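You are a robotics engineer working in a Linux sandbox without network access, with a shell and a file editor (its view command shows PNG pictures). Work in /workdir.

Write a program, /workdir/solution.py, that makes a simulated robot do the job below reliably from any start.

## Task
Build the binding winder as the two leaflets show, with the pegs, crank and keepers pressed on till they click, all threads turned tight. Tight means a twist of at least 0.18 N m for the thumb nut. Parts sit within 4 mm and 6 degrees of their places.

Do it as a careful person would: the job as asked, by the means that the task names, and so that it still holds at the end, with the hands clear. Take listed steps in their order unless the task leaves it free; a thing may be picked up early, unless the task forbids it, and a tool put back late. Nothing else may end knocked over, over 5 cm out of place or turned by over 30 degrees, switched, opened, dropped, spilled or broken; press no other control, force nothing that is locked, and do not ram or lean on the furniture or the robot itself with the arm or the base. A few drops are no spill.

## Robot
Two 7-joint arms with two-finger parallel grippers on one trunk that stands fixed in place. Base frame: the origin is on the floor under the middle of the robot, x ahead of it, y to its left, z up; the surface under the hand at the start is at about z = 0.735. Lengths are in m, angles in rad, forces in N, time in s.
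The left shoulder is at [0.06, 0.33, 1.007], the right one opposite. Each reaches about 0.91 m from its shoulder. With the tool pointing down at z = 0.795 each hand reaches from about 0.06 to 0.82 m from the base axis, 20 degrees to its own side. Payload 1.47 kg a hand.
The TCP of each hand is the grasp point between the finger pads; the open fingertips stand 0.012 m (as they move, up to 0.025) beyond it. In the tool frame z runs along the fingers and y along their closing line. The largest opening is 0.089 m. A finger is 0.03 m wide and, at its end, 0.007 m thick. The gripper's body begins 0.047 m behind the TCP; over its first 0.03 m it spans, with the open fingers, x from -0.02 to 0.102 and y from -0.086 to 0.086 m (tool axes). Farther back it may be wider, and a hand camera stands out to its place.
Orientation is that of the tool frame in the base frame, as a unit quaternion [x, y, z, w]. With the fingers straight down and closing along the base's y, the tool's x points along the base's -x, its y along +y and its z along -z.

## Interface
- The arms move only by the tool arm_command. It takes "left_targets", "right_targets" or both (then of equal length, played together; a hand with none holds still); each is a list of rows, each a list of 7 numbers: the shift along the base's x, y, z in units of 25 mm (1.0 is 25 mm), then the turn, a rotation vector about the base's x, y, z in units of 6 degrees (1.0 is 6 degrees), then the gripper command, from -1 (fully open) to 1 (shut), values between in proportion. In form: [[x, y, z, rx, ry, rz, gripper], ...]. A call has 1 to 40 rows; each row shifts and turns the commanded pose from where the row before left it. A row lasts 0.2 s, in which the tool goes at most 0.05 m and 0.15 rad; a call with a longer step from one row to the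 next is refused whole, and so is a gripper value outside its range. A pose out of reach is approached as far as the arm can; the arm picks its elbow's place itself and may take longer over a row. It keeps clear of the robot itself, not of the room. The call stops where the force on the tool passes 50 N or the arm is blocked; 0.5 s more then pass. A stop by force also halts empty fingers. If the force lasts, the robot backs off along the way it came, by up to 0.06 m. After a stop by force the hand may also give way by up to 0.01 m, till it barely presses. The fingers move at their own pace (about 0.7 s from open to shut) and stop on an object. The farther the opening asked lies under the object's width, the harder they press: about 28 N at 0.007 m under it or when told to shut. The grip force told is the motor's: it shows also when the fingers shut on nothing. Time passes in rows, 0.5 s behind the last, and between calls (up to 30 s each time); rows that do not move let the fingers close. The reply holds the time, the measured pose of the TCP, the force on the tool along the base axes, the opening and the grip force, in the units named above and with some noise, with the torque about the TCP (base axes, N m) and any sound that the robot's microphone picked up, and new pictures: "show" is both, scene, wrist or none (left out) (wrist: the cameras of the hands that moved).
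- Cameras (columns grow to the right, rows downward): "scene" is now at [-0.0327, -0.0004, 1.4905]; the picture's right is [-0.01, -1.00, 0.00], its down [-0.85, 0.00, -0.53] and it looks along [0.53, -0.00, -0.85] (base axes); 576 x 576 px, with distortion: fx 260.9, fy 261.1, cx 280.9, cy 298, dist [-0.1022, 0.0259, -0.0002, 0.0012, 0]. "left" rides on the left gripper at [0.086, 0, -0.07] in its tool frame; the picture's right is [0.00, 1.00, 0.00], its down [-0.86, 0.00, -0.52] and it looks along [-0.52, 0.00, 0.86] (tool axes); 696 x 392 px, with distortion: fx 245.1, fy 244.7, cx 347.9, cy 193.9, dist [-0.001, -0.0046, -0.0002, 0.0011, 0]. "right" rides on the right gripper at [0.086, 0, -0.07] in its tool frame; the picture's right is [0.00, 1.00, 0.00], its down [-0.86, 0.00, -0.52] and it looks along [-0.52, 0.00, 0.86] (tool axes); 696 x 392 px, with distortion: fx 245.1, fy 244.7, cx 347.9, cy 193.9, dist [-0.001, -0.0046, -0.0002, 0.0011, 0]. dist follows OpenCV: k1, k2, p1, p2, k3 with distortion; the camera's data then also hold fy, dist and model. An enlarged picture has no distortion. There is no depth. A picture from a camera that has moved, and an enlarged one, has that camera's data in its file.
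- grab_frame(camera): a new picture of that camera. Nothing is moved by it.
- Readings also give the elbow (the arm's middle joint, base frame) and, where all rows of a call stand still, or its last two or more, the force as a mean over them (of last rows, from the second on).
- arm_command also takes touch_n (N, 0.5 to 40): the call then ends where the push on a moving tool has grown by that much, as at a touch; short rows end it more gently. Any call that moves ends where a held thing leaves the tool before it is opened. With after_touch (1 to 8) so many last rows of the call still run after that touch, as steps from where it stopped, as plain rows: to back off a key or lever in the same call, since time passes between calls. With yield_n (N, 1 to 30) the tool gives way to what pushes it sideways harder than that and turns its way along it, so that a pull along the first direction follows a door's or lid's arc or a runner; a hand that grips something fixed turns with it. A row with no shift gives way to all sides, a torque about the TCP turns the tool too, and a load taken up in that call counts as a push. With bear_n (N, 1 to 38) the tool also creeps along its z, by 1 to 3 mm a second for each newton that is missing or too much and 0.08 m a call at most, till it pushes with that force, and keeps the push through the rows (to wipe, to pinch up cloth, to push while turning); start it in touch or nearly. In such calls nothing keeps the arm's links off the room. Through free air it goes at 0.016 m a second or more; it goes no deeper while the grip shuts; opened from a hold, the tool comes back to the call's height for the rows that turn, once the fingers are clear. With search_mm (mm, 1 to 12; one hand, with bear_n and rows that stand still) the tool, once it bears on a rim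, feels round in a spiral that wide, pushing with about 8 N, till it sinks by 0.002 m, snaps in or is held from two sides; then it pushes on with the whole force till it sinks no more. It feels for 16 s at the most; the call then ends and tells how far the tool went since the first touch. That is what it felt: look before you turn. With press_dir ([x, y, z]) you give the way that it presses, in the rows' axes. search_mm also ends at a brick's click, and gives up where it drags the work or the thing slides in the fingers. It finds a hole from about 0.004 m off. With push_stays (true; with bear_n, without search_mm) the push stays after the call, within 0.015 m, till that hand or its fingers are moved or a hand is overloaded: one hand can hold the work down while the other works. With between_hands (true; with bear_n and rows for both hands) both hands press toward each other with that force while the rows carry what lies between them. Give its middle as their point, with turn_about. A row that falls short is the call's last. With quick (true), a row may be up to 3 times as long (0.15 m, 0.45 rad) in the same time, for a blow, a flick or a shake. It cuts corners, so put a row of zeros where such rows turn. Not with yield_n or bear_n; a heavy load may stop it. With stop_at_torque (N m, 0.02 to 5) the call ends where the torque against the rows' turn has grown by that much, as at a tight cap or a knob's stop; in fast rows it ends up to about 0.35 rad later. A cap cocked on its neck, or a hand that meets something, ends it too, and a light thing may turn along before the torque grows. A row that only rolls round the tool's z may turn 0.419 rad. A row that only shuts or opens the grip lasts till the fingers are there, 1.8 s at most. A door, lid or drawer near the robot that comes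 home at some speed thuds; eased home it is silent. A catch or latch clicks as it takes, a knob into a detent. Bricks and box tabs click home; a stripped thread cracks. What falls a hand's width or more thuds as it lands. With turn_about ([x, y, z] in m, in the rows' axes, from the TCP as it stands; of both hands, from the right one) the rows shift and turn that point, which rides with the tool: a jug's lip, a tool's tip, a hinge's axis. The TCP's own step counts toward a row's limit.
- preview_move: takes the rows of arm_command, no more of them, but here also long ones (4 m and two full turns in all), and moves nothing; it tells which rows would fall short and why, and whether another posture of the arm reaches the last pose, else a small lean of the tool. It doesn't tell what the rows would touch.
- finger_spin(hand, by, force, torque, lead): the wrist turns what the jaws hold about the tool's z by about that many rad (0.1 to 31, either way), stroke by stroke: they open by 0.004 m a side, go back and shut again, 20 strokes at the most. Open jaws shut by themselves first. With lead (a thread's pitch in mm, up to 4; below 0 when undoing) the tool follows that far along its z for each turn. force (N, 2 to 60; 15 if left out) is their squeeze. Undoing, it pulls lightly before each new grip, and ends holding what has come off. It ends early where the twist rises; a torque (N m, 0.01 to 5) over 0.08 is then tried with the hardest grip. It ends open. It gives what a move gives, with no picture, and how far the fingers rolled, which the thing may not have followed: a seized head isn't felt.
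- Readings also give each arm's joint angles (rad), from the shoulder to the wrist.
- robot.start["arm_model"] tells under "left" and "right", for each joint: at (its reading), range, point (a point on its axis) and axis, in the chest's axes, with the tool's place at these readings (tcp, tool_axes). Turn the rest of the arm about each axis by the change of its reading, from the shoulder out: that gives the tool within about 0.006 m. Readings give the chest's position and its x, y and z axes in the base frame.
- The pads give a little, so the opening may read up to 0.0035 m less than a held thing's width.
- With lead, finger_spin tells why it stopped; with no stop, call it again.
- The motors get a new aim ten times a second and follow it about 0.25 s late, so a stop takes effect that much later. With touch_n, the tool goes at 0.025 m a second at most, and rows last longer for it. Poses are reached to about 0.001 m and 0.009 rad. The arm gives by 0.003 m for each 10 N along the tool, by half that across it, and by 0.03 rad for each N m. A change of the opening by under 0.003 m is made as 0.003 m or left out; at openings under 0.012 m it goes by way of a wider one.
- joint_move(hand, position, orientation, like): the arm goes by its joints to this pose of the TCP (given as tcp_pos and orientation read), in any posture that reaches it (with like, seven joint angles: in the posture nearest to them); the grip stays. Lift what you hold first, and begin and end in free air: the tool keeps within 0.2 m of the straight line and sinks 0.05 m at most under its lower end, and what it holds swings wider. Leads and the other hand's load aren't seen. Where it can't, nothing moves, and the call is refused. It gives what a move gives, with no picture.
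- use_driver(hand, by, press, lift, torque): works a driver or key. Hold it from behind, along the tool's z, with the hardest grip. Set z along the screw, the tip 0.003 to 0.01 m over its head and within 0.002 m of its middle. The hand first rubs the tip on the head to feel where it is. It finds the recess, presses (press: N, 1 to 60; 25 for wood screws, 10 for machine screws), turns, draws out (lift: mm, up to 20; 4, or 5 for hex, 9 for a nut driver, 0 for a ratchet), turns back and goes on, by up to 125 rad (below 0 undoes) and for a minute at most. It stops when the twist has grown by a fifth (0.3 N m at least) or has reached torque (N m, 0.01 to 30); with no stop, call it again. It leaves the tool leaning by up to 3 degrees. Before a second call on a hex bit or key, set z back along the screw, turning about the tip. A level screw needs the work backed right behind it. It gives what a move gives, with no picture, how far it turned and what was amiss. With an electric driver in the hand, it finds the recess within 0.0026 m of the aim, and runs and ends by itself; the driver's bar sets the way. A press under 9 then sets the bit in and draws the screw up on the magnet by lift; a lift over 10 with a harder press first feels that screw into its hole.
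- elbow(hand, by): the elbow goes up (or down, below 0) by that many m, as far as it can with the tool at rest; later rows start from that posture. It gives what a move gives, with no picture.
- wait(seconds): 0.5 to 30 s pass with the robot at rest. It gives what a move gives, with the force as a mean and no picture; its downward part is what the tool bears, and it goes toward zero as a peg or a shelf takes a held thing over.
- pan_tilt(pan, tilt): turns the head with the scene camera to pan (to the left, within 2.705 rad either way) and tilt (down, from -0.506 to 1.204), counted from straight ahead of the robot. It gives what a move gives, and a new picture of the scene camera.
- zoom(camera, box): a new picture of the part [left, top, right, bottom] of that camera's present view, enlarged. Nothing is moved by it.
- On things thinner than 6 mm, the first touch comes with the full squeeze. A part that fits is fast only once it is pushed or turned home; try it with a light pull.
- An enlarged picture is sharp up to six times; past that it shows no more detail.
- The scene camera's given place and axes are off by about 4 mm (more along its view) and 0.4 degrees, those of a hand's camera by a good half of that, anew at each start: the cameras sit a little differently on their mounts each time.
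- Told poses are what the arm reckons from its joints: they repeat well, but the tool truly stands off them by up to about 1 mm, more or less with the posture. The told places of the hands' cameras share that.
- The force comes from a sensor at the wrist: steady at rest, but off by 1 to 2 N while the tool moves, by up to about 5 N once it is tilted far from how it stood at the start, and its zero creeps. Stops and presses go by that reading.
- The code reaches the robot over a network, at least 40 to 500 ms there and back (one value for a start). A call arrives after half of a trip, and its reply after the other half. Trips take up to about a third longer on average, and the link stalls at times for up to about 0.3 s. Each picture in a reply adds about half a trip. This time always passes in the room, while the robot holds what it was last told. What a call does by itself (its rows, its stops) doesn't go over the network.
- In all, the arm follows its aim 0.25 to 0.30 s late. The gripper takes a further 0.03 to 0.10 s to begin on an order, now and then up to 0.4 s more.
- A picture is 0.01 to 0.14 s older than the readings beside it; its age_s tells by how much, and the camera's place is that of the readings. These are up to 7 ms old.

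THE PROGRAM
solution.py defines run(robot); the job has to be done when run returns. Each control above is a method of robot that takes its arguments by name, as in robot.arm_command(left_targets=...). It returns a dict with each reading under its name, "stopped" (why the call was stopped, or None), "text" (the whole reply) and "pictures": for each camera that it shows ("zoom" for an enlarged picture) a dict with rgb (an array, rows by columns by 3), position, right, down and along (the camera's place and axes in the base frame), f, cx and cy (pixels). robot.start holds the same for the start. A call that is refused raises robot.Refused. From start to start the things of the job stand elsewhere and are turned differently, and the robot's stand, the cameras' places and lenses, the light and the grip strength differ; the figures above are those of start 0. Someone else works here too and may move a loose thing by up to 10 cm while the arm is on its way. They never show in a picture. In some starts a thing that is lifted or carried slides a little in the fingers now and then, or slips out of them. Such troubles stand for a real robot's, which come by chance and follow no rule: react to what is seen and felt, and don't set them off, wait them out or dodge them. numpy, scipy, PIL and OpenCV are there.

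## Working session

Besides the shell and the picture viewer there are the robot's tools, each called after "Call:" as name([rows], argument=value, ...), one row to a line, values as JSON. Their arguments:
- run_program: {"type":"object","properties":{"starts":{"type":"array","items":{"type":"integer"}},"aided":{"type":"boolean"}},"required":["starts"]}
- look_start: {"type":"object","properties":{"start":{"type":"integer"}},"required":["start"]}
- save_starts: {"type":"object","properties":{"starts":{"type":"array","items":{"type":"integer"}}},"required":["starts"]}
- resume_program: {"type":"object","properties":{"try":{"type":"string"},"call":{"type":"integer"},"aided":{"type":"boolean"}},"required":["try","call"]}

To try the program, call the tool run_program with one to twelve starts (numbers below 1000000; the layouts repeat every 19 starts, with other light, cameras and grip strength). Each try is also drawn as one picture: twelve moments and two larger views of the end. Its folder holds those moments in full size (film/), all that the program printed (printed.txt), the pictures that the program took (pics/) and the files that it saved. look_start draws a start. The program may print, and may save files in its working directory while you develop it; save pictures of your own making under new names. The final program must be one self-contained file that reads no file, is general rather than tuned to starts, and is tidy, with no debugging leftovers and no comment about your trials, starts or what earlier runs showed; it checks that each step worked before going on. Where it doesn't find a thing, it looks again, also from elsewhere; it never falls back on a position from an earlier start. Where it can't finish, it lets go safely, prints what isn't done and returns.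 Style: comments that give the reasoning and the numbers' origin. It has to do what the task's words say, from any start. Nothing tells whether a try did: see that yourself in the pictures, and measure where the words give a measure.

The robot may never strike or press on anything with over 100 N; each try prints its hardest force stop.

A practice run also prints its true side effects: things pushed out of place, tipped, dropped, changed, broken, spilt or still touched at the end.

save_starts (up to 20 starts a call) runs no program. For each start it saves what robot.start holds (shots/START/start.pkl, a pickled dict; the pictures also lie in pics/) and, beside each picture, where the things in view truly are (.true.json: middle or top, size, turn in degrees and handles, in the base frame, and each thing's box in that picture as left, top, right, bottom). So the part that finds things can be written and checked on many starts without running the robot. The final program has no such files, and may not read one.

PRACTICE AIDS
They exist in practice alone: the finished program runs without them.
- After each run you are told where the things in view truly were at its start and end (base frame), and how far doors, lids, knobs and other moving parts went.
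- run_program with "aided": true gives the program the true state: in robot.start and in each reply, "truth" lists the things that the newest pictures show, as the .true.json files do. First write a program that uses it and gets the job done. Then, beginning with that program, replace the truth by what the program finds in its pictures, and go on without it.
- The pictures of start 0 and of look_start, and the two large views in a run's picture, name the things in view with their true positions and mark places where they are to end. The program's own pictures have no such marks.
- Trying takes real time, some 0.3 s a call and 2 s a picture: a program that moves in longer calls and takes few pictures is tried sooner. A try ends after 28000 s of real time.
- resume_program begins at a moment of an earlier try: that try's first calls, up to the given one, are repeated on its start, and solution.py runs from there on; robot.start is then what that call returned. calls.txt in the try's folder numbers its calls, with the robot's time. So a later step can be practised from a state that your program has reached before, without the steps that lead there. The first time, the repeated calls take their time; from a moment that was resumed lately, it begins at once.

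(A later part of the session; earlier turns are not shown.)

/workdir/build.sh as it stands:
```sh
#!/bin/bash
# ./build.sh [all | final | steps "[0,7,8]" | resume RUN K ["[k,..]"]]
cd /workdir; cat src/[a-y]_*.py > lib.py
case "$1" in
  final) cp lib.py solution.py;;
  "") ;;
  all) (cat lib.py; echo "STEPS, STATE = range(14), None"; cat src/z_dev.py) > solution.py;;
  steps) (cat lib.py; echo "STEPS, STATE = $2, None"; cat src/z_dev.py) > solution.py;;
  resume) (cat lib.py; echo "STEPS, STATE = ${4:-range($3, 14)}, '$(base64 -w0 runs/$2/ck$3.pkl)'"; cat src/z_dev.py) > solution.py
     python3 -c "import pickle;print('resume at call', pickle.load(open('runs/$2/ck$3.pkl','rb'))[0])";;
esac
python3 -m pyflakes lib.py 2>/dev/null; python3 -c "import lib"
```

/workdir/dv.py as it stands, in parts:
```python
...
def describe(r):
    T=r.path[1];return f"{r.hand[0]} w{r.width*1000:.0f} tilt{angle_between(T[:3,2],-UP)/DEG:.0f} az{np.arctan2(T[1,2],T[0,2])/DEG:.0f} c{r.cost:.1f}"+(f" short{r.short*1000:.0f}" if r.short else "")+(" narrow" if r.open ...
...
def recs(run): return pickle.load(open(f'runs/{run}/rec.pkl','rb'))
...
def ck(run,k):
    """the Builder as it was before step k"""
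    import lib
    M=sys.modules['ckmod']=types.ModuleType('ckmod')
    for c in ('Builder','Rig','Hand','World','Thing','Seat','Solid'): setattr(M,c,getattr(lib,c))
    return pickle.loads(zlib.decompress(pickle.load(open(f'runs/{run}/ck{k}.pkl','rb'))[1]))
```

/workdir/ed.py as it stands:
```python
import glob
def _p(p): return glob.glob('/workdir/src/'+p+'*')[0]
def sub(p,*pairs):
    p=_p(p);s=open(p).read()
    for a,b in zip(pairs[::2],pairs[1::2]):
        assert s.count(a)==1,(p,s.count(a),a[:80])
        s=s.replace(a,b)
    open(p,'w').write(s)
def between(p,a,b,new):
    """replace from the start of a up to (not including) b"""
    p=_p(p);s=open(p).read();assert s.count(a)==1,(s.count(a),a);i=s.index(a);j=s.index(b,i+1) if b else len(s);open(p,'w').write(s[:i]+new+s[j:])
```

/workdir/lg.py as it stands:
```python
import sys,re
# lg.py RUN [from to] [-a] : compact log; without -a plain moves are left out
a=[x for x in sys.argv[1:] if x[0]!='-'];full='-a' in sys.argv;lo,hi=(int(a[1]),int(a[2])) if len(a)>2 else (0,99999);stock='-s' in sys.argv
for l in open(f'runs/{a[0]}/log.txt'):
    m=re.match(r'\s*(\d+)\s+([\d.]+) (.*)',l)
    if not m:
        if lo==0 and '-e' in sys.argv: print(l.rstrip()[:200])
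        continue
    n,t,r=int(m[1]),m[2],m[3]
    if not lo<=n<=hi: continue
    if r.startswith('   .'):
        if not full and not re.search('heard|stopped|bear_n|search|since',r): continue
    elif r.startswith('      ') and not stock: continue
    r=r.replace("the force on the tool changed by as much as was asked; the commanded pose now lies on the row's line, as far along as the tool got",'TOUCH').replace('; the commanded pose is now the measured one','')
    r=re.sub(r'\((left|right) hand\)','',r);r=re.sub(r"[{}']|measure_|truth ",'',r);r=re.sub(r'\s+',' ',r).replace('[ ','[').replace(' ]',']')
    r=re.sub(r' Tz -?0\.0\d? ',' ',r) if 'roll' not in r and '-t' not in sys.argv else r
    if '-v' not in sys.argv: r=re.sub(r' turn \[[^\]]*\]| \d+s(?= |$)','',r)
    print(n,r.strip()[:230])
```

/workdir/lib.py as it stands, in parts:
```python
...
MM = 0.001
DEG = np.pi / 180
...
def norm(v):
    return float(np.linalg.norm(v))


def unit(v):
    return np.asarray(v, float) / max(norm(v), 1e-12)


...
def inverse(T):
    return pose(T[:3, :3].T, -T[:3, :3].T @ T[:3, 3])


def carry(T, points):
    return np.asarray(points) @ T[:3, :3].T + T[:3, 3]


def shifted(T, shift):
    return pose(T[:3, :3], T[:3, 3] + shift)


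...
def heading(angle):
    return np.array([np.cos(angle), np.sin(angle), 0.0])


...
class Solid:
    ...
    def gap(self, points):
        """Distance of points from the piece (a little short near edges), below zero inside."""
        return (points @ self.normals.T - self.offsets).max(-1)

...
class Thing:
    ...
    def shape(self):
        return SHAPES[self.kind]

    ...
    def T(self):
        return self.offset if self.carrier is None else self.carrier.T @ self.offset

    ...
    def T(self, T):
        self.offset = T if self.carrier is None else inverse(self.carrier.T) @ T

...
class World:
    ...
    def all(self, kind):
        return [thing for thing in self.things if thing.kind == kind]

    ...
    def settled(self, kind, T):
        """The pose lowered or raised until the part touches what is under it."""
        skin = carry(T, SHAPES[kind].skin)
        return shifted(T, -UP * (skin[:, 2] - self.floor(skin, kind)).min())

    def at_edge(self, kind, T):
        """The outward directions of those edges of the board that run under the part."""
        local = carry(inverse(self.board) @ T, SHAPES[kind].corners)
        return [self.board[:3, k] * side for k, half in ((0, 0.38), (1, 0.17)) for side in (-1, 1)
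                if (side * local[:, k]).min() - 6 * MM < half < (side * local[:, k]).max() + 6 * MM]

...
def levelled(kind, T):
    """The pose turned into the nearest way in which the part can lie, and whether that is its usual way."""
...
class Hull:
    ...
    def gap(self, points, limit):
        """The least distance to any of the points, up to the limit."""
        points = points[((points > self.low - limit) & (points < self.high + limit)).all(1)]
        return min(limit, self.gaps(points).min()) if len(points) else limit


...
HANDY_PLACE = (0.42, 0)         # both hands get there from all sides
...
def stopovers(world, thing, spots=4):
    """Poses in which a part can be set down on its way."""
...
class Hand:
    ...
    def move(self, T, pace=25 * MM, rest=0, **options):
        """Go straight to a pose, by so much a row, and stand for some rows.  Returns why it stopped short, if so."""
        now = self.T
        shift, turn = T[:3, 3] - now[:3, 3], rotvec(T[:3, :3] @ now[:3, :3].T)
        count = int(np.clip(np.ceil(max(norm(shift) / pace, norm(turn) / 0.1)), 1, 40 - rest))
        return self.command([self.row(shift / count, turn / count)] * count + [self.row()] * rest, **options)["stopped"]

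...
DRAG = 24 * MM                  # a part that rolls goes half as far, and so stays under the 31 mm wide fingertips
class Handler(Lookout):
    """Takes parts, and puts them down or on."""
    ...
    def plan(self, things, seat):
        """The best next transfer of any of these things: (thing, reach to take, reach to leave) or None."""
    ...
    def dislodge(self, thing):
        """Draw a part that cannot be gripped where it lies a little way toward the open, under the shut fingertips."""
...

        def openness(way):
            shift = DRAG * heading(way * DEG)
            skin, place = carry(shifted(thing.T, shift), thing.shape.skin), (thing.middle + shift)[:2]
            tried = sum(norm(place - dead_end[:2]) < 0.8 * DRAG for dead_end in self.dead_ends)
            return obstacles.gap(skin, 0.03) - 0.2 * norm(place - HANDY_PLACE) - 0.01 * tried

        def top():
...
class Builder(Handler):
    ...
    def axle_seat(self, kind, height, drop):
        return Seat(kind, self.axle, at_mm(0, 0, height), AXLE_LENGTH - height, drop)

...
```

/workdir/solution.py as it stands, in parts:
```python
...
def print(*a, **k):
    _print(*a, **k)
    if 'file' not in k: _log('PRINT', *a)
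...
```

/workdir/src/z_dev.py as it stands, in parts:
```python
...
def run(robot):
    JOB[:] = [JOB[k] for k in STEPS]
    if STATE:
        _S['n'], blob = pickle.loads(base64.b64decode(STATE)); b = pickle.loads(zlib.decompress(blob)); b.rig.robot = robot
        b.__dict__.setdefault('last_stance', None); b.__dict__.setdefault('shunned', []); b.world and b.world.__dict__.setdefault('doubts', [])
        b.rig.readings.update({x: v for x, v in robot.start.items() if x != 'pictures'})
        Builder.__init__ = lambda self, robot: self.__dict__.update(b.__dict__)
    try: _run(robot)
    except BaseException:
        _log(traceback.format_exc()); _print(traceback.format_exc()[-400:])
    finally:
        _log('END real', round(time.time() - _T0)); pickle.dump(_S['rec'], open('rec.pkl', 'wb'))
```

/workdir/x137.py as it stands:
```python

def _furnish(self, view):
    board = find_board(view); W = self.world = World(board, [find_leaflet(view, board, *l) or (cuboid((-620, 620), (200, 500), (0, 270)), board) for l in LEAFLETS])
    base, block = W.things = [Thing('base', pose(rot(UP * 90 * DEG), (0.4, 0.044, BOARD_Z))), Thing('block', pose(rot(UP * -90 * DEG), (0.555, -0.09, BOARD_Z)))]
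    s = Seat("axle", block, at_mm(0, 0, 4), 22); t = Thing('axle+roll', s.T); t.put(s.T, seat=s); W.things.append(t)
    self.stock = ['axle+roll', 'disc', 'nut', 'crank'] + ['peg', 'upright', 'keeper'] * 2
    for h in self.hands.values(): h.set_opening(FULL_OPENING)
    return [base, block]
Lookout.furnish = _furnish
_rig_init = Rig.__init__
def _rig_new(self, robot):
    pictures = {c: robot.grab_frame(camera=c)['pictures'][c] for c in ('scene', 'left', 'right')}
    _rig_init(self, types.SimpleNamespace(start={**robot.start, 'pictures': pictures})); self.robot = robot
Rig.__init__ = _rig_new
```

Call:
resume_program(try="034_start137", call=150, aided=true)

```text
start 137: the program ran to its end; ended at 1031 s after 309 calls; force stops 0; side effects: none; picture: runs/036_start137/film.png
truly, at the start (base frame, m): winder base middle [0.4, 0.044, 0.755], turned 90.0 degrees; forked upright middle [0.626, 0.43, 0.79], turned 15.0 degrees; forked upright middle [0.338, 0.482, 0.79], turned 70.0 degrees; reel axle middle [0.551, -0.252, 0.802], turned 16.0 degrees; binding roll middle [0.536, 0.297, 0.76], turned 161.0 degrees; reel disc middle [0.4, -0.152, 0.75], turned 142.0 degrees; fork keeper middle [0.629, 0.151, 0.754], turned -165.0 degrees; guide peg middle [0.603, 0.1, 0.751], turned -95.0 degrees; fork keeper middle [0.408, 0.587, 0.745], turned 90.0 degrees; guide peg middle [0.711, 0.02, 0.742], turned 7.0 degrees; thumb nut middle [0.392, 0.289, 0.75], turned 83.0 degrees; red crank middle [0.524, 0.448, 0.753], turned -22.0 degrees; spindle rest block middle [0.555, -0.09, 0.757], turned -90.0 degrees; winder project board middle [0.48, 0.15, 0.739], turned -90.0 degrees; reel leaflet middle [0.782, -0.247, 0.855], turned -95.0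 degrees
truly, at the end (base frame, m): 
Trying again: the fingers did not close on the disc as meant
Trying again: the fingers did not close on the disc as meant
Trying again: the fingers did not close on the disc as meant
Stopped: the disc could not be put in its place. Not done: slide the disc on.
```

```bash
cd /workdir; python3 lg.py 036_start137 38 125 -a | cut -c1-150 | grep -v " j r " | head -84
```

```text
38 . a r 1 [330.4 -310.4 1180.1] F [0.1, 0.5, 0.1] w 88.8
38 TAKE_STOCK
38 M2 refind base True share 0.91 moved [0.1 0.2 0.2] | off [0.1 0.2 0.2] tilt 0.1/0 yaw 90.0/90.0
38 M3 refind block True share 0.79 moved [0.7 0.3 0.1]
38 STEP 3 slide the disc on real 86
38 PLAN none
38 DISLODGE disc
39 . a r 1 [330.4 -310.4 1180.1] F [0.3, 0.5, 0.1] w 0.0
41 . a r 1 [618.9 -54.6 865.5] F [0.1, 0.4, 0.0] w 0.0
42 M5 refind disc True share 0.88 moved [12.6 0.7 -8.8] | off [0.7 -0.9 0.6] tilt 160.6/160 yaw -172.9/-82.0
42 PLAN none
42 DISLODGE disc
43 . a r 1 [618.9 -54.5 865.5] F [0.2, 0.4, 0.2] w 0.0
45 . a r 1 [631.6 -54. 858.1] F [0.1, 0.3, 0.1] w 0.0
46 M7 refind disc True share 0.90 moved [0.2 0.1 -0.1] | off [0.9 -0.8 0.5] tilt 160.5/160 yaw -172.9/-82.0
47 . a r 5 [632.1 -53.9 797.6] F [0.2, 0.3, 0.4] w 0.0
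48 . a r 2 [632.2 -53.7 798.] F [0.1, 0.4, 0.4] w 0.0
49 . a r 9 touch_n: 3 [632.6 -53.9 790.7] F [0.4, 0.5, 0.8] w 0.0 stopped in row 9 : TOUCH
50 . a r 14 bear_n: 4 [653.2 -41.7 781.3] F [-1.2, -0.5, 4.3] w 0.0
51 . a r 11 [652.1 -41.9 838.6] F [0.1, 0.4, -0.2] w 0.0
52 M8 refind disc True share 0.87 moved [13.4 6.7 -3.9] | off [-0.7 -1.1 0.6] tilt 179.5/180 yaw -173.4/-76.0
52 PLAN none
52 DISLODGE disc
53 . a r 1 [652.2 -42. 838.4] F [0.2, 0.3, -0.2] w 0.0
55 . a r 1 [645.6 -47.1 848.4] F [0.2, 0.3, 0.1] w 0.0
56 M10 refind disc True share 0.88 moved [0.6 0.1 0.] | off [-0.1 -1. 0.6] tilt 179.1/180 yaw -173.4/-76.0
57 . a r 5 [645.3 -47.7 788.] F [0.1, 0.6, 0.1] w 0.0
58 . a r 2 [646.2 -46.3 788.3] F [0.3, 0.5, -0.1] w 0.0
59 . a r 2 [646.2 -47.7 789.2] F [0.1, 0.5, 0.1] w 0.0
60 . a r 2 [646.3 -46.4 788.3] F [0.2, 0.5, 0.2] w 0.0
61 . a r 9 touch_n: 3 [646.2 -46.2 781.3] F [0.1, 0.4, 0.8] w 0.0 stopped in row 9 : TOUCH
62 . a r 14 bear_n: 4 [652.5 -24.3 781.2] F [-0.3, -0.5, 4.1] w 0.0
63 . a r 11 [651.6 -23.7 839.] F [0.3, 0.5, -0.1] w 0.0
64 M11 refind disc True share 0.65 moved [18.7 23.1 -3.1] | off [0.6 0.1 1.5] tilt 161.1/162 yaw -172.7/-76.0
64 PLAN none
64 DISLODGE disc
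65 . a r 1 [651.6 -23.7 838.8] F [0.3, 0.7, -0.1] w 0.0
67 . a r 1 [664.5 -23.6 850.5] F [0.1, 0.4, 0.1] w 0.0
68 M13 refind disc True share 0.80 moved [-0.3 -0.9 -0.5] | off [0.3 -0.8 1.] tilt 161.7/162 yaw -172.8/-76.0
69 . a r 6 [664.9 -25.4 790.3] F [-0.1, 0.6, 0.2] w 0.0
70 . a r 2 [664.8 -24.3 790.5] F [-0.1, 0.5, 0.2] w 0.0
71 . a r 2 [663.9 -24.5 790.7] F [0.0, 0.5, 0.1] w 0.0
72 . a r 2 [663.7 -24.5 789.5] F [0.3, 0.6, 0.2] w 0.0
73 . a r 9 touch_n: 3 [664. -25.1 778.2] F [0.1, 0.3, 0.4] w 0.0
74 . a r 14 bear_n: 4 [641.6 -24.6 772.3] F [2.1, 0.4, 4.2] w 0.0
75 . a r 12 [639.8 -25. 830.4] F [0.2, 0.6, -0.1] w 0.0
76 M14 refind disc True share 0.71 moved [-1.3 -0.1 -4.7] | off [1. -0.9 1.3] tilt 179.3/180 yaw -173.1/-74.0
76 PLAN none
76 DISLODGE disc
77 . a r 1 [639.8 -25. 830.2] F [0.2, 0.6, -0.1] w 0.0
79 . a r 1 [662.4 -24.6 839.7] F [0.0, 0.7, 0.0] w 0.0
80 M16 refind disc True share 0.58 moved [-0.3 -0.2 0.2] | off [0.6 -1.1 1.5] tilt 179.2/180 yaw -173.1/-74.0
81 . a r 5 [663.6 -25.3 780.6] F [0.2, 0.5, 0.1] w 0.0
82 . a r 2 [662.6 -25.7 781.2] F [0.3, 0.6, 0.3] w 0.0
83 . a r 2 [662.5 -24.8 779.9] F [0.2, 0.5, 0.3] w 0.0
84 . a r 2 [662.5 -24.7 780.6] F [0.4, 0.4, -0.1] w 0.0
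85 . a r 9 touch_n: 3 [663. -24.8 772.3] F [0.0, 0.7, 0.7] w 0.0 stopped in row 9 : TOUCH
86 . a r 14 bear_n: 4 [651.7 -4.9 772.1] F [2.1, -1.1, 4.5] w 0.0
87 . a r 12 [650.7 -4.6 831.1] F [0.4, 0.6, 0.0] w 0.0
88 M17 refind disc True share 0.66 moved [-0.3 10. -0.1] | off [0.3 -0.1 1.4] tilt 179.3/180 yaw -173.1/-74.0
88 PLAN none
88 DISLODGE disc
89 . a r 1 [650.7 -4.6 830.9] F [0.5, 0.6, -0.1] w 0.0
92 . a r 1 [662.6 -14.4 840.8] F [0.1, 0.7, 0.2] w 0.0
93 M19 refind disc True share 0.69 moved [0.8 0.4 -0.2] | off [1.1 0.3 1.2] tilt 179.3/180 yaw -173.1/-74.0
94 . a r 6 [662.3 -15.8 780.] F [0.3, 0.6, 0.2] w 0.0
95 . a r 2 [663.2 -14.4 780.2] F [0.2, 0.7, 0.2] w 0.0
96 . a r 9 touch_n: 3 [663.5 -14.3 772.4] F [0.3, 0.7, 0.9] w 0.0 stopped in row 9 : TOUCH
97 . a r 14 bear_n: 4 [644.4 -3.6 772.2] F [2.6, -0.9, 5.3] w 0.0
98 . a r 12 [642.8 -3. 830.1] F [0.2, 0.7, -0.1] w 0.0
99 M20 refind disc True share 0.52 moved [0. 1.3 8.4] | off [1.1 -0.4 9.5] tilt 2.2/180 yaw -91.8/-74.0
99 PLAN M21 disc r w25 tilt2 az137 c1.1 short0 open41 care1 -> r w25 tilt0 az-7 c0.2 short0 open41 care1 seat real 308
99 TAKE disc
101 . a r 2 [660.4 -18.2 855.9] F [0.4, 0.7, 0.1] w 40.8
102 M22 refind disc True share 0.65 moved [-0.2 -0.1 -8.3] | off [0.9 -0.5 1.3] tilt 179.5/180 yaw -159.0/-74.0
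102 PLAN none
102 DISLODGE disc
103 . a r 1 [660.4 -18.1 855.9] F [0.4, 0.7, 0.2] w 0.0
105 . a r 1 [663.3 -13.9 839.8] F [0.2, 0.8, 0.2] w 0.0
106 M24 refind disc True share 0.61 moved [-0.3 0.1 0.1] | off [0.7 -0.5 1.4] tilt 179.4/180 yaw -159.0/-74.0
107 . a r 5 [662.3 -13.2 780.3] F [0.3, 0.8, 0.2] w 0.0
108 . a r 9 touch_n: 3 [662.4 -13.1 772.1] F [0.4, 0.9, 0.6] w 0.0 stopped in row 9 : TOUCH
109 . a r 14 bear_n: 4 [658.1 8.5 772.2] F [1.5, -1.3, 5.3] w 0.0
110 . a r 12 [656.4 9.6 829.9] F [0.2, 0.8, 0.0] w 0.0
```

```bash
cd /workdir; python3 - <<'E'
from ed import sub
sub('k_hands', """        def openness(way):
            shift = DRAG * heading(way * DEG)
            skin, place = carry(shifted(thing.T, shift), thing.shape.skin), (thing.middle + shift)[:2]
            tried = sum(norm(place - dead_end[:2]) < 0.8 * DRAG for dead_end in self.dead_ends)
            return obstacles.gap(skin, 0.03) - 0.2 * norm(place - HANDY_PLACE) - 0.01 * tried
""", """        def inset(point):
            return min(BOARD_HALVES - np.abs(carry(inverse(self.world.board), point)[:2]))

        def openness(way):
            shift = DRAG * heading(way * DEG)
            skin, place = carry(shifted(thing.T, shift), thing.shape.skin), thing.middle + shift
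            tried = sum(norm((place - dead_end)[:2]) < 0.8 * DRAG for dead_end in self.dead_ends)
            # What has once gone over the board's edge cannot be drawn back up, so it is kept 8 mm inside.
            over_edge = max(0, 8 * MM - inset(place)) * (inset(thing.middle) > 0)
            return obstacles.gap(skin, 0.03) - 0.2 * norm(place[:2] - HANDY_PLACE) - 0.01 * tried - 2 * over_edge
""")
E
grep -nE "0\.38|0\.17\b|380|BOARD_Z *=|BOARD_Z," lib.py | head
```

```text
24:BOARD_Z = TABLE_Z + 9 * MM      # top of the grey project board
267:    "board": Shape([cuboid((-380, 380), (-170, 170), (0, 9))], spacing=12 * MM),
691:GOOD_SHARE = {kind: 0.38 if any(solid.colour == "teal" for solid in shape.solids) else 0.5
771:        return [self.board[:3, k] * side for k, half in ((0, 0.38), (1, 0.17)) for side in (-1, 1)
1051:             for back, out in ((0.26, at_elbow), (0.17, 0), (0.085, at_wrist), (0, at_wrist))]
1103:PARKED = {"left": parking("left", 0.38, -35 * DEG, 0.4), "right": parking("right", -0.31, 35 * DEG, 0.295)}
1570:        self.rough = self.rough_costs(min(BOARD_Z, carry(T, SHAPES[grips.kind].corners)[:, 2].min()))
1651:    edge = (np.array([0.38, 0.17]) - np.abs(carry(inverse(world.board), grid)[:, :2])).min(1) - thing.shape.radius
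```

```bash
cd /workdir; python3 - <<'E'
from ed import sub
sub('k_hands', """        def inset(point):
            return min(BOARD_HALVES - np.abs(carry(inverse(self.world.board), point)[:2]))

""", "", "max(0, 8 * MM - inset(place)) * (inset(thing.middle) > 0)", "max(0, 8 * MM - self.world.inset(place)) * (self.world.inset(thing.middle) > 0)")
sub('f_world', """    def at_edge(self, kind, T):""", """    def inset(self, points):
        \"\"\"How far points lie inside the board's edges.\"\"\"
        return (np.array([0.38, 0.17]) - np.abs(carry(inverse(self.board), points)[..., :2])).min(-1)

    def at_edge(self, kind, T):""")
sub('h_grips', "(np.array([0.38, 0.17]) - np.abs(carry(inverse(world.board), grid)[:, :2])).min(1) - thing.shape.radius", "world.inset(grid) - thing.shape.radius")
E
./build.sh steps "[0,3]"; cat x137.py >> solution.py; python3 -c "import solution"; awk 'length>120' lib.py | wc -l
cat > t57.py <<'E'
from dv import *
import lib
b=ck('035_start137',3);R=recs('035_start137');W=b.world;b.dead_ends=[]
disc=W.all('disc')[0];seat=b.axle_seat('disc',69,6);disc.T=R[7]['after']
class Stop(Exception):pass
def st(self,p,tip,leans,a,c,ways): raise Stop(ways[0])
Handler.stance_over=st
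print(len(list(stopovers(W,W.all('peg')[0]))))
for k in range(10):
    p=b.plan([disc],seat);print((disc.middle*1000).round(),p and (describe(p[1]),p[1].care))
    if p:break
    try:b.dislodge(disc)
    except Stop as e: way=e.args[0]
    b.dead_ends.append(disc.middle);print('  way',way)
    disc.T=W.settled('disc',shifted(levelled('disc',disc.T)[0],DRAG*heading(way*DEG)))
E
OMP_NUM_THREADS=1 python3 t57.py
```

```text
0
32
[632. -54. 755.] None
  way 60
[644. -33. 750.] ('r w85 tilt38 az113 c3.9 narrow', 0)
```

Call:
resume_program(try="034_start137", call=150, aided=true)

```text
start 137: the program ran to its end; ended at 980 s after 284 calls; force stops 0; side effects: none; picture: runs/037_start137/film.png
truly, at the start (base frame, m): winder base middle [0.4, 0.044, 0.755], turned 90.0 degrees; forked upright middle [0.626, 0.43, 0.79], turned 15.0 degrees; forked upright middle [0.338, 0.482, 0.79], turned 70.0 degrees; reel axle middle [0.551, -0.252, 0.802], turned 16.0 degrees; binding roll middle [0.536, 0.297, 0.76], turned 161.0 degrees; reel disc middle [0.4, -0.152, 0.75], turned 142.0 degrees; fork keeper middle [0.629, 0.151, 0.754], turned -165.0 degrees; guide peg middle [0.603, 0.1, 0.751], turned -95.0 degrees; fork keeper middle [0.408, 0.587, 0.745], turned 90.0 degrees; guide peg middle [0.711, 0.02, 0.742], turned 7.0 degrees; thumb nut middle [0.392, 0.289, 0.75], turned 83.0 degrees; red crank middle [0.524, 0.448, 0.753], turned -22.0 degrees; spindle rest block middle [0.555, -0.09, 0.757], turned -90.0 degrees; winder project board middle [0.48, 0.15, 0.739], turned -90.0 degrees; reel leaflet middle [0.782, -0.247, 0.855], turned -95.0 degrees
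truly, at the end (base frame, m): winder base middle [0.4, 0.044, 0.755], turned 90.0 degrees; forked upright middle [0.626, 0.43, 0.79], turned 15.0 degrees; forked upright middle [0.338, 0.482, 0.79], turned 70.0 degrees; reel axle middle [0.55, -0.091, 0.815], turned 55.0 degrees; binding roll middle [0.549, -0.09, 0.801], turned 106.0 degrees; reel disc middle [0.551, -0.091, 0.823], turned 33.0 degrees; fork keeper middle [0.629, 0.151, 0.754], turned -165.0 degrees; guide peg middle [0.592, 0.106, 0.751], turned 162.0 degrees; fork keeper middle [0.408, 0.587, 0.745], turned 90.0 degrees; guide peg middle [0.711, 0.02, 0.742], turned 7.0 degrees; thumb nut middle [0.392, 0.289, 0.75], turned 83.0 degrees; red crank middle [0.524, 0.448, 0.753], turned -22.0 degrees
Trying again: the fingers did not close on the disc as meant
Trying again: the fingers did not close on the disc as meant
Trying again: the left hand was stopped: stopped in row 5 (left hand): the held thing left the tool; the commanded pose is now the measured one
Trying again: the disc is not where it was
The binding winder is built.
```

```bash
cd /workdir; python3 lg.py 037_start137 38 999 -a | grep -E "PLAN|DISL|TAKE|refind disc|PRINT|bear_n|a . 1 \[.* w [5-8][0-9]\.|a . 1[5-9] |END|STEP|INSERT|stopped in" | grep -vE " 1 \[.*w 88.8|TOUCH" | cut -c1-150 | head -80
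```

```text
38 TAKE_STOCK
38 STEP 3 slide the disc on real 93
38 PLAN none
38 DISLODGE disc
42 M5 refind disc True share 0.92 moved [10. -0. -6.9] | off [0.6 -0.8 0.5] tilt 160.3/160 yaw -174.8/-82.0
42 PLAN none
42 DISLODGE disc
47 M7 refind disc True share 0.88 moved [0.4 0.5 -0.1] | off [1. -0.4 0.4] tilt 160.1/160 yaw -174.8/-82.0
53 . a r 14 bear_n: 4 [644.6 -33.3 781.3] F [-1.1, -1.0, 6.0] w 0.0
55 M8 refind disc True share 0.90 moved [10. 11.3 -3.8] | off [-0. -0.1 0.6] tilt 179.3/180 yaw -174.9/-78.0
55 PLAN none
55 DISLODGE disc
59 M10 refind disc True share 0.86 moved [0.2 0.2 -0.1] | off [0.1 0.1 0.5] tilt 179.3/180 yaw -174.9/-78.0
63 . a r 14 bear_n: 4 [643.2 -18.3 781.3] F [-0.1, -0.8, 4.0] w 0.0
65 M11 refind disc True share 0.88 moved [0.6 23.3 -0.] | off [0.7 0.4 0.5] tilt 179.4/180 yaw -174.9/-78.0
65 PLAN none
65 DISLODGE disc
69 M13 refind disc True share 0.87 moved [-0.1 0.2 0.] | off [0.6 0.6 0.5] tilt 179.4/180 yaw -174.9/-78.0
72 . a r 14 bear_n: 4 [644.2 4.8 781.2] F [-0.1, -0.9, 4.2] w 0.0
74 M14 refind disc True share 0.89 moved [1. 23.2 0.] | off [0.6 -0.2 0.6] tilt 179.3/180 yaw -174.9/-78.0
74 PLAN none
74 DISLODGE disc
79 M16 refind disc True share 0.87 moved [0.4 -0.4 0.] | off [1.1 -0.6 0.6] tilt 178.9/180 yaw -174.9/-78.0
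84 . a r 14 bear_n: 4 [645.5 27.5 781.2] F [0.4, -1.0, 4.3] w 0.0
86 M17 refind disc True share 0.83 moved [1.7 22.6 0.1] | off [0.7 -0.1 0.7] tilt 179.2/180 yaw -174.9/-78.0
86 PLAN none
86 DISLODGE disc
90 M19 refind disc True share 0.82 moved [-0.3 0. -0.2] | off [0.4 -0. 0.6] tilt 179.0/180 yaw -174.9/-78.0
96 . a r 14 bear_n: 4 [630.2 42.9 781.1] F [1.9, 0.0, 4.0] w 0.0
98 M20 refind disc True share 0.84 moved [-13.2 16.3 0.1] | off [0.2 -0.7 0.7] tilt 179.4/180 yaw -174.9/-75.0
98 PLAN none
98 DISLODGE disc
102 M22 refind disc True share 0.85 moved [-0.6 -0. 0.] | off [-0.4 -0.8 0.7] tilt 179.2/180 yaw -174.9/-75.0
108 . a r 14 bear_n: 4 [613.8 54.6 781.2] F [2.2, -0.3, 4.1] w 0.0
110 M23 refind disc True share 0.85 moved [-7.9 8.5 4.6] | off [0.7 -0.3 5.3] tilt 6.9/180 yaw -66.3/-69.0
110 PLAN M24 disc l w25 tilt8 az-11 c0.4 short0 open41 care1 -> l w25 tilt15 az-45 c0.5 short0 open41 care1 seat real 342
110 TAKE disc
114 M25 refind disc True share 0.88 moved [-2.4 2.2 -1.8] | off [-1.7 1.8 3.5] tilt 164.4/180 yaw -144.8/-69.0
114 PLAN none
114 DISLODGE disc
118 M27 refind disc True share 0.88 moved [0.2 -1.1 -1.3] | off [-1.5 0.8 2.1] tilt 170.4/180 yaw -144.7/-69.0
122 . a l 14 bear_n: 4 [642.2 62.7 781.] F [-1.8, -0.4, 4.8] w 0.0
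124 M28 refind disc True share 0.88 moved [20.9 10.5 -1.5] | off [-0.6 0.2 0.7] tilt 179.4/180 yaw -144.8/-69.0
124 PLAN M29 disc l w85 tilt51 az-115 c8.0 short0 open89 care0 -> l w85 tilt51 az-115 c8.0 short0 open89 care0 stopover real 396
124 TAKE disc
129 M30 refind disc True share 0.86 moved [0.3 0.8 -0.3] | off [-0.2 1. 0.3] tilt 179.6/180 yaw -144.8/-69.0
137 . a l 1 [652.7 86. 766.7] F [0.8, 0.2, -0.5] Tz -0.14 w 75.9 stopped in row 1 : the held thing left the tool
137 PRINT Trying again: the fingers did not close on the disc as meant
138 TAKE_STOCK
146 PLAN M33 disc l w25 tilt14 az-23 c0.4 short0 open41 care1 -> l w25 tilt15 az-44 c0.4 short0 open41 care1 seat real 465
146 TAKE disc
149 M34 refind disc True share 0.89 moved [-9.3 0. -0.2] | off [-1. 1. 0.5] tilt 179.3/180 yaw -112.3/-70.0
149 PLAN M35 disc l w85 tilt51 az-112 c3.5 short0 open89 care1 -> l w85 tilt51 az-112 c3.5 short0 open89 care1 stopover real 490
149 TAKE disc
153 M36 refind disc True share 0.82 moved [1. 0.7 -0.3] | off [-0. 1.7 0.3] tilt 179.5/180 yaw -112.3/-70.0
161 . a l 1 [647. 74.3 766.6] F [0.5, 0.5, 0.2] w 70.7
161 PRINT Trying again: the fingers did not close on the disc as meant
162 . a l 6 [653.8 88.9 779.1] F [0.0, 0.2, -0.8] w 74.5 stopped in row 3 : the held thing left the tool
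162 TAKE_STOCK
170 PLAN M39 disc l w25 tilt14 az-36 c0.4 short0 open41 care1 -> l w25 tilt15 az-44 c0.4 short0 open41 care1 seat real 550
170 TAKE disc
173 M40 refind disc True share 0.87 moved [-8.8 0. -0.3] | off [-0.5 0.3 0.5] tilt 179.3/180 yaw -145.6/-70.0
173 PLAN M41 disc l w85 tilt59 az-115 c5.0 short0 open89 care1 -> l w85 tilt59 az-115 c5.0 short0 open89 care1 stopover real 573
173 TAKE disc
178 M42 refind disc True share 0.82 moved [0.6 0.2 -0.2] | off [0. 0.5 0.3] tilt 179.5/180 yaw -145.6/-70.0
185 . a l 1 [644.9 62.7 768.] F [1.5, 1.9, 2.0] Tz -0.13 w 79.1
186 . a l 6 [643.8 61.8 811.8] F [0.2, 0.3, -0.5] w 74.5 stopped in row 5 : the held thing left the tool
186 PRINT Trying again: the left hand was stopped: stopped in row 5 : the held thing left the tool
188 TAKE_STOCK
198 . a l 1 [401.8 391. 873.6] F [-0.1, 0.0, 0.2] w 74.0
200 . a l 1 [401.6 390. 872.5] F [-0.1, 0.0, 0.3] w 74.5
205 PLAN M46 disc l w85 tilt45 az75 c0.7 short0 open89 care1 -> l w85 tilt45 az75 c0.7 short0 open89 care1 stopover real 681
205 TAKE disc
208 M47 refind disc False share 0.01 moved [0. 0. 0.] | off [-232.6 350. 0.5] tilt 180.0/180 yaw 179.7/-70.0
212 M48 refind disc False share 0.01 moved [0. 0. 0.] | off [-232.6 350. 0.5] tilt 180.0/180 yaw 179.7/-70.0
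212 PRINT Trying again: the disc is not where it was
213 TAKE_STOCK
220 PLAN M51 disc l w25 tilt14 az-26 c0.4 short0 open41 care1 -> l w25 tilt15 az-42 c0.4 short0 open41 care1 seat real 730
220 TAKE disc
223 M52 refind disc True share 0.88 moved [-9.1 0.2 -0.4] | off [-0.6 0.5 0.5] tilt 179.3/180 yaw -133.2/-70.0
```

```bash
cd /workdir; python3 - <<'E'
from ed import sub
sub('k_hands', """        hand.move(T, 1.5 * MM, touch_n=4)
        # 11 mm under""", """        hand.move(T, 1.5 * MM, touch_n=4)
        if arc:
            # The nearer its middle, the better a rim holds: the tips slide on to where the chord is as wide as they.
            hand.move(shifted(T, unit(T[:3, 2] * (1, 1, 0)) * 7.5 * MM), 1.5 * MM, rest=1, touch_n=4)
        # 11 mm under""")
E
./build.sh resume 030_start5 3 "[3]"; sed -i "s/b.__dict__.setdefault('last_stance', None);/b.__dict__.setdefault('last_stance', None); b.__dict__.setdefault('dead_ends', []);/" solution.py src/z_dev.py; awk 'length>120' lib.py | wc -l; python3 -c "import solution"
```

```text
resume at call 178
0
```

Call:
resume_program(try="030_start5", call=219, aided=true)

```text
start 5: the program ran to its end; ended at 955 s after 241 calls; force stops 0; side effects: none; picture: runs/038_start5/film.png
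truly, at the start (base frame, m): winder base middle [0.579, 0.081, 0.755], turned 91.0 degrees; forked upright middle [0.382, 0.384, 0.79], turned -90.0 degrees; forked upright middle [0.329, 0.18, 0.79], turned 174.0 degrees; reel axle middle [0.605, -0.123, 0.811], turned -13.0 degrees; binding roll middle [0.43, 0.072, 0.76], turned 26.0 degrees; reel disc middle [0.422, -0.212, 0.75], turned 99.0 degrees; fork keeper middle [0.496, 0.293, 0.754], turned 1.0 degrees; guide peg middle [0.356, -0.064, 0.751], turned -135.0 degrees; fork keeper middle [0.381, 0.321, 0.754], turned 21.0 degrees; guide peg middle [0.443, -0.098, 0.751], turned 66.0 degrees; thumb nut middle [0.431, 0.231, 0.75], turned -16.0 degrees; red crank middle [0.602, 0.353, 0.753], turned -99.0 degrees; spindle rest block middle [0.55, -0.132, 0.757], turned -90.0 degrees; winder project board middle [0.476, 0.108, 0.739], turned -90.0 degrees; leaflet middle [0.815, 0.127, 0.868], turned -99.0 degrees
truly, at the end (base frame, m): 
Stopped: the disc could not be put in its place. Not done: slide the disc on.
```

```bash
cd /workdir; python3 lg.py 038_start5 0 999 -a | cut -c1-160 | grep -v " j r " | head -60;  python3 lg.py 038_start5 0 999 -a | grep -E "PLAN|DISL|PRINT|END" | cut -c1-100 | tail -20
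```

```text
178 STEP 3 slide the disc on real 348
178 PLAN M0 disc r w25 tilt0 az136 c0.1 short0 open41 care1 -> r w25 tilt0 az72 c0.2 short0 open41 care1 seat real 349
178 TAKE disc
180 . a r 2 [422.3 -212.3 856.3] F [-0.5, 0.1, -0.5] w 40.8
181 M1 refind disc True share 0.83 moved [23.5 38.3 0.] | off [0.2 0.1 0.7] tilt 178.1/180 yaw -59.8/-44.0
181 PLAN M2 disc r w85 tilt50 az76 c0.7 short0 open89 care1 -> r w85 tilt50 az76 c0.7 short0 open89 care1 stopover real 356
181 TAKE disc
184 . a r 2 [424.2 -256.9 818.8] F [-0.9, -0.7, -0.4] w 88.8
185 M3 refind disc True share 0.85 moved [0.1 -0.7 -0.2] | off [0.3 -0.6 0.5] tilt 179.6/180 yaw -59.8/-44.0
186 . a r 1 [423.7 -257.8 815.7] F [-0.8, -0.8, -0.8] w 88.8
187 . a r 4 [430.1 -231.8 794.5] F [-0.9, -1.0, -0.6] w 88.8
188 . a r 9 touch_n: 6 [438.3 -202. 769.6] F [-0.7, -1.1, -0.6] w 88.8
189 . a r 4 touch_n: 4 [438.6 -197. 766.4] F [-0.5, -1.0, -0.5] w 88.8
190 . a r 6 touch_n: 4 [441.8 -190.9 766.6] F [-0.9, -1.0, -0.7] w 88.8
191 . a r 1 [441.6 -190.7 766.8] F [-0.6, -1.2, -0.6] w 85.2
192 . a r 6 [441.1 -191.1 826.5] F [-0.6, -0.6, -1.0] w 85.2
193 . a r 18 [441.8 -191.2 832.9] F [-0.6, 0.4, -0.3] w 74.0 stopped in row 13 : the held thing left the tool
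194 . a r 4 [457. -135.1 887.9] F [-0.3, 0.6, -0.6] w 88.8
194 TAKE_STOCK
203 M4 refind base True share 0.90 moved [0. 0. -0.] | off [-0.3 0.5 0.1] tilt 0.0/0 yaw 91.4/91.0
203 M5 refind block True share 0.77 moved [0. -0. 0.7]
203 PLAN none
203 DISLODGE disc
204 . a r 1 [329.5 -309.9 1180.4] F [-0.4, -0.1, -0.5] w 0.0
206 . a r 1 [451. -287.8 841.9] F [-0.3, -0.4, -0.3] w 0.0
207 M7 refind disc True share 0.67 moved [0.5 -0. -0.9] | off [0.4 0.2 1.3] tilt 179.5/180 yaw 172.5/-118.0
208 . a r 6 [450.9 -287.9 779.] F [-0.7, -0.1, -0.7] w 0.0
209 . a r 2 [451.3 -287.7 780.6] F [-0.5, 0.0, -0.5] w 0.0
210 . a r 2 [451.4 -287.7 780.5] F [-0.4, 0.0, -0.5] w 0.0
211 . a r 2 [451.7 -287.7 780.1] F [-0.5, 0.1, -0.5] w 0.0
212 . a r 9 touch_n: 3 [452.1 -288. 772.2] F [-0.8, 0.0, 1.5] w 0.0 stopped in row 8 : TOUCH
213 . a r 14 bear_n: 4 [451.5 -264.2 772.1] F [-0.9, -2.4, 3.2] w 0.0
214 . a r 12 [451.9 -263.7 831.4] F [-0.3, -0.2, -0.6] w 0.0
215 M8 refind disc True share 0.70 moved [1. 3.3 -0.]
215 PLAN none
215 DISLODGE disc
216 . a r 1 [451.8 -263.7 831.2] F [-0.4, -0.2, -0.6] w 0.0
218 . a r 1 [452.7 -284.4 840.2] F [-0.2, -0.1, -0.4] w 0.0
219 M10 refind disc True share 0.64 moved [-0.1 -0.1 0.1]
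220 . a r 5 [451.9 -284.2 780.2] F [-0.6, -0.2, -0.4] w 0.0
221 . a r 2 [452. -284.2 780.5] F [-0.5, -0.2, -0.6] w 0.0
222 . a r 2 [452.1 -284.8 779.3] F [-0.4, 0.0, -0.5] w 0.0
223 . a r 2 [452. -284.7 780.4] F [-0.5, 0.0, -0.4] w 0.0
224 . a r 9 touch_n: 3 [452.5 -284.7 772.3] F [-0.4, -0.5, -0.5] w 0.0 stopped in row 8 : TOUCH
225 . a r 14 bear_n: 4 [433.4 -273.6 772.2] F [1.1, -2.6, 4.2] w 0.0
226 . a r 12 [431.7 -272.2 831.2] F [-0.1, -0.2, -0.7] w 0.0
227 M11 refind disc True share 0.67 moved [-9.4 -0.3 -0.1] | off [-0.2 0.2 1.3] tilt 179.5/180 yaw 172.5/-128.0
227 PLAN none
227 DISLODGE disc
228 . a r 1 [431.7 -272.2 831.] F [-0.1, -0.2, -0.7] w 0.0
230 . a r 1 [442.5 -285. 839.7] F [-0.4, -0.3, -0.5] w 0.0
231 M13 refind disc True share 0.62 moved [-0.2 -0.4 0.2] | off [-0.4 -0.3 1.4] tilt 179.2/180 yaw 172.5/-128.0
232 . a r 5 [442.2 -285.1 780.9] F [-0.5, -0.2, -0.3] w 0.0
233 . a r 2 [443.4 -285.1 781.3] F [-0.4, 0.0, -0.3] w 0.0
234 . a r 2 [442.2 -285. 780.1] F [-0.3, -0.3, -0.4] w 0.0
235 . a r 2 [442.3 -285. 780.2] F [-0.3, -0.3, -0.4] w 0.0
236 . a r 9 touch_n: 3 [443.1 -285.7 772.3] F [-0.2, 0.0, -0.3] w 0.0 stopped in row 9 : TOUCH
237 . a r 14 bear_n: 4 [431.4 -266.1 772.2] F [-0.9, -3.7, 5.7] w 0.0
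238 . a r 12 [430.5 -265.2 831.1] F [-0.4, -0.3, -0.6] w 0.0
239 M14 refind disc True share 0.65 moved [-1.2 0. -0.]
321 PLAN none
321 DISLODGE disc
333 PLAN none
333 DISLODGE disc
342 PLAN none
342 DISLODGE disc
353 PLAN M49 disc r w25 tilt2 az105 c0.1 short0 open41 care1 -> r w25 tilt0 az38 c0.2 short0 open41 
357 PLAN none
357 DISLODGE disc
369 PLAN none
369 DISLODGE disc
380 PLAN none
380 DISLODGE disc
391 PLAN M60 disc r w25 tilt2 az111 c0.2 short0 open41 care1 -> r w25 tilt0 az38 c0.2 short0 open41 
394 PLAN none
394 DISLODGE disc
406 PLAN none
406 DISLODGE disc
418 PRINT Stopped: the disc could not be put in its place. Not done: slide the disc on.
419 END real 962
```

View /workdir/runs/038_start5/film.png

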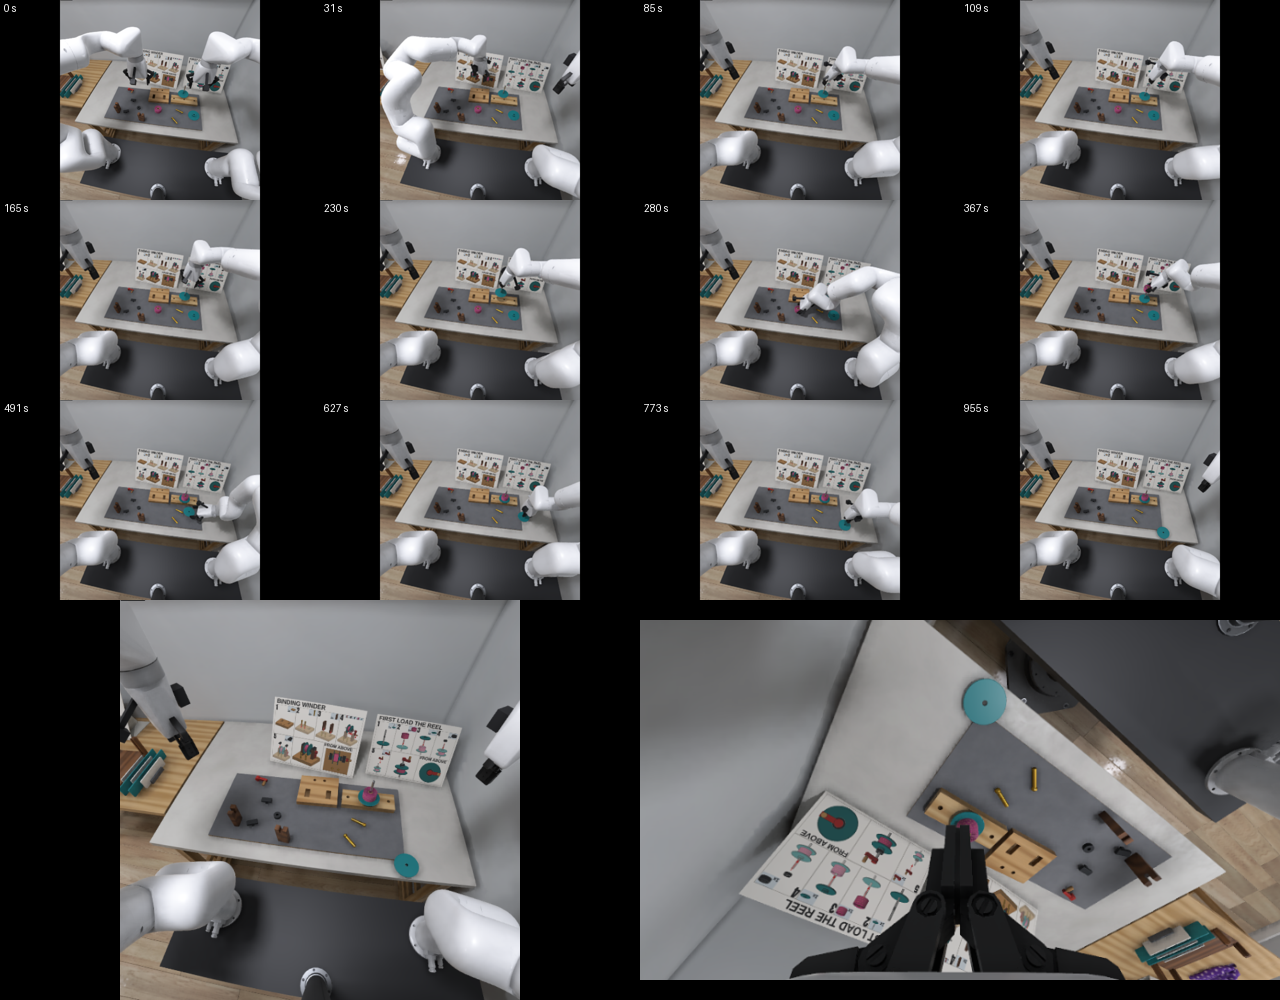

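```bash
cd /workdir; python3 - <<'E'
from ed import sub
sub('k_hands', """        if arc:
            # The nearer its middle, the better a rim holds: the tips slide on to where the chord is as wide as they.
            hand.move(shifted(T, unit(T[:3, 2] * (1, 1, 0)) * 7.5 * MM), 1.5 * MM, rest=1, touch_n=4)
""", "", """            tried = sum(norm((place - dead_end)[:2]) < 0.8 * DRAG for dead_end in self.dead_ends)
            # What has once gone over the board's edge cannot be drawn back up, so it is kept 8 mm inside.
            over_edge = max(0, 8 * MM - self.world.inset(place)) * (self.world.inset(thing.middle) > 0)
            return obstacles.gap(skin, 0.03) - 0.2 * norm(place[:2] - HANDY_PLACE) - 0.01 * tried - 2 * over_edge
""", """            score = obstacles.gap(skin, 0.03) - 0.2 * norm(place[:2] - HANDY_PLACE)
            if self.world.inset(thing.middle) > 0:
                # On the board new places are tried, but 8 mm inside: what goes over the edge can't be drawn back up.
                score -= 0.01 * sum(norm((place - dead_end)[:2]) < 0.8 * DRAG for dead_end in self.dead_ends)
                score -= 2 * max(0, 8 * MM - self.world.inset(place))
            return score
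""")
E
./build.sh final; awk 'length>120' solution.py | wc -l; OMP_NUM_THREADS=1 python3 t57.py; diff final_v3.py solution.py; cp solution.py final_v4.py
```

```text
0
32
[632. -54. 755.] None
  way 60
[644. -33. 750.] ('r w85 tilt38 az113 c3.9 narrow', 0)
767a768,771
>     def inset(self, points):
>         """How far points lie inside the board's edges."""
>         return (np.array([0.38, 0.17]) - np.abs(carry(inverse(self.board), points)[..., :2])).min(-1)
> 
1651c1655
<     edge = (np.array([0.38, 0.17]) - np.abs(carry(inverse(world.board), grid)[:, :2])).min(1) - thing.shape.radius
---
>     edge = world.inset(grid) - thing.shape.radius
2256a2261
>         self.dead_ends = []         # places where the part now wanted was not to be gripped, or would not be drawn to
2290,2291c2295,2302
<             skin = carry(shifted(thing.T, DRAG * heading(way * DEG)), thing.shape.skin)
<             return obstacles.gap(skin, 0.03) - 0.2 * norm(skin.mean(0)[:2] - HANDY_PLACE)
---
>             shift = DRAG * heading(way * DEG)
>             skin, place = carry(shifted(thing.T, shift), thing.shape.skin), thing.middle + shift
>             score = obstacles.gap(skin, 0.03) - 0.2 * norm(place[:2] - HANDY_PLACE)
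>             if self.world.inset(thing.middle) > 0:
>                 # On the board new places are tried, but 8 mm inside: what goes over the edge can't be drawn back up.
>                 score -= 0.01 * sum(norm((place - dead_end)[:2]) < 0.8 * DRAG for dead_end in self.dead_ends)
>                 score -= 2 * max(0, 8 * MM - self.world.inset(place))
>             return score
2310a2322,2323
>             stuck = norm((thing.middle - planned)[:2]) < DRAG / 4
>             self.dead_ends.append(planned + stuck * DRAG * heading(way * DEG))
2339,2340c2352,2353
<         # The pads give, so a held part reads up to 3.5 mm less than its width.
<         if not -4 * MM < hand.width - reach.width < 2.5 * MM:
---
>         # The pads give, so a held part reads up to 3.5 mm less than its width; a rim also slides to a shorter chord.
>         if not -(8 if arc else 4) * MM < hand.width - reach.width < 2.5 * MM:
2343c2356
<         hand.load, self.held_width, self.missed_grips = thing, hand.width, 0
---
>         hand.load, self.held_width, self.missed_grips, self.dead_ends = thing, hand.width, 0, []
```

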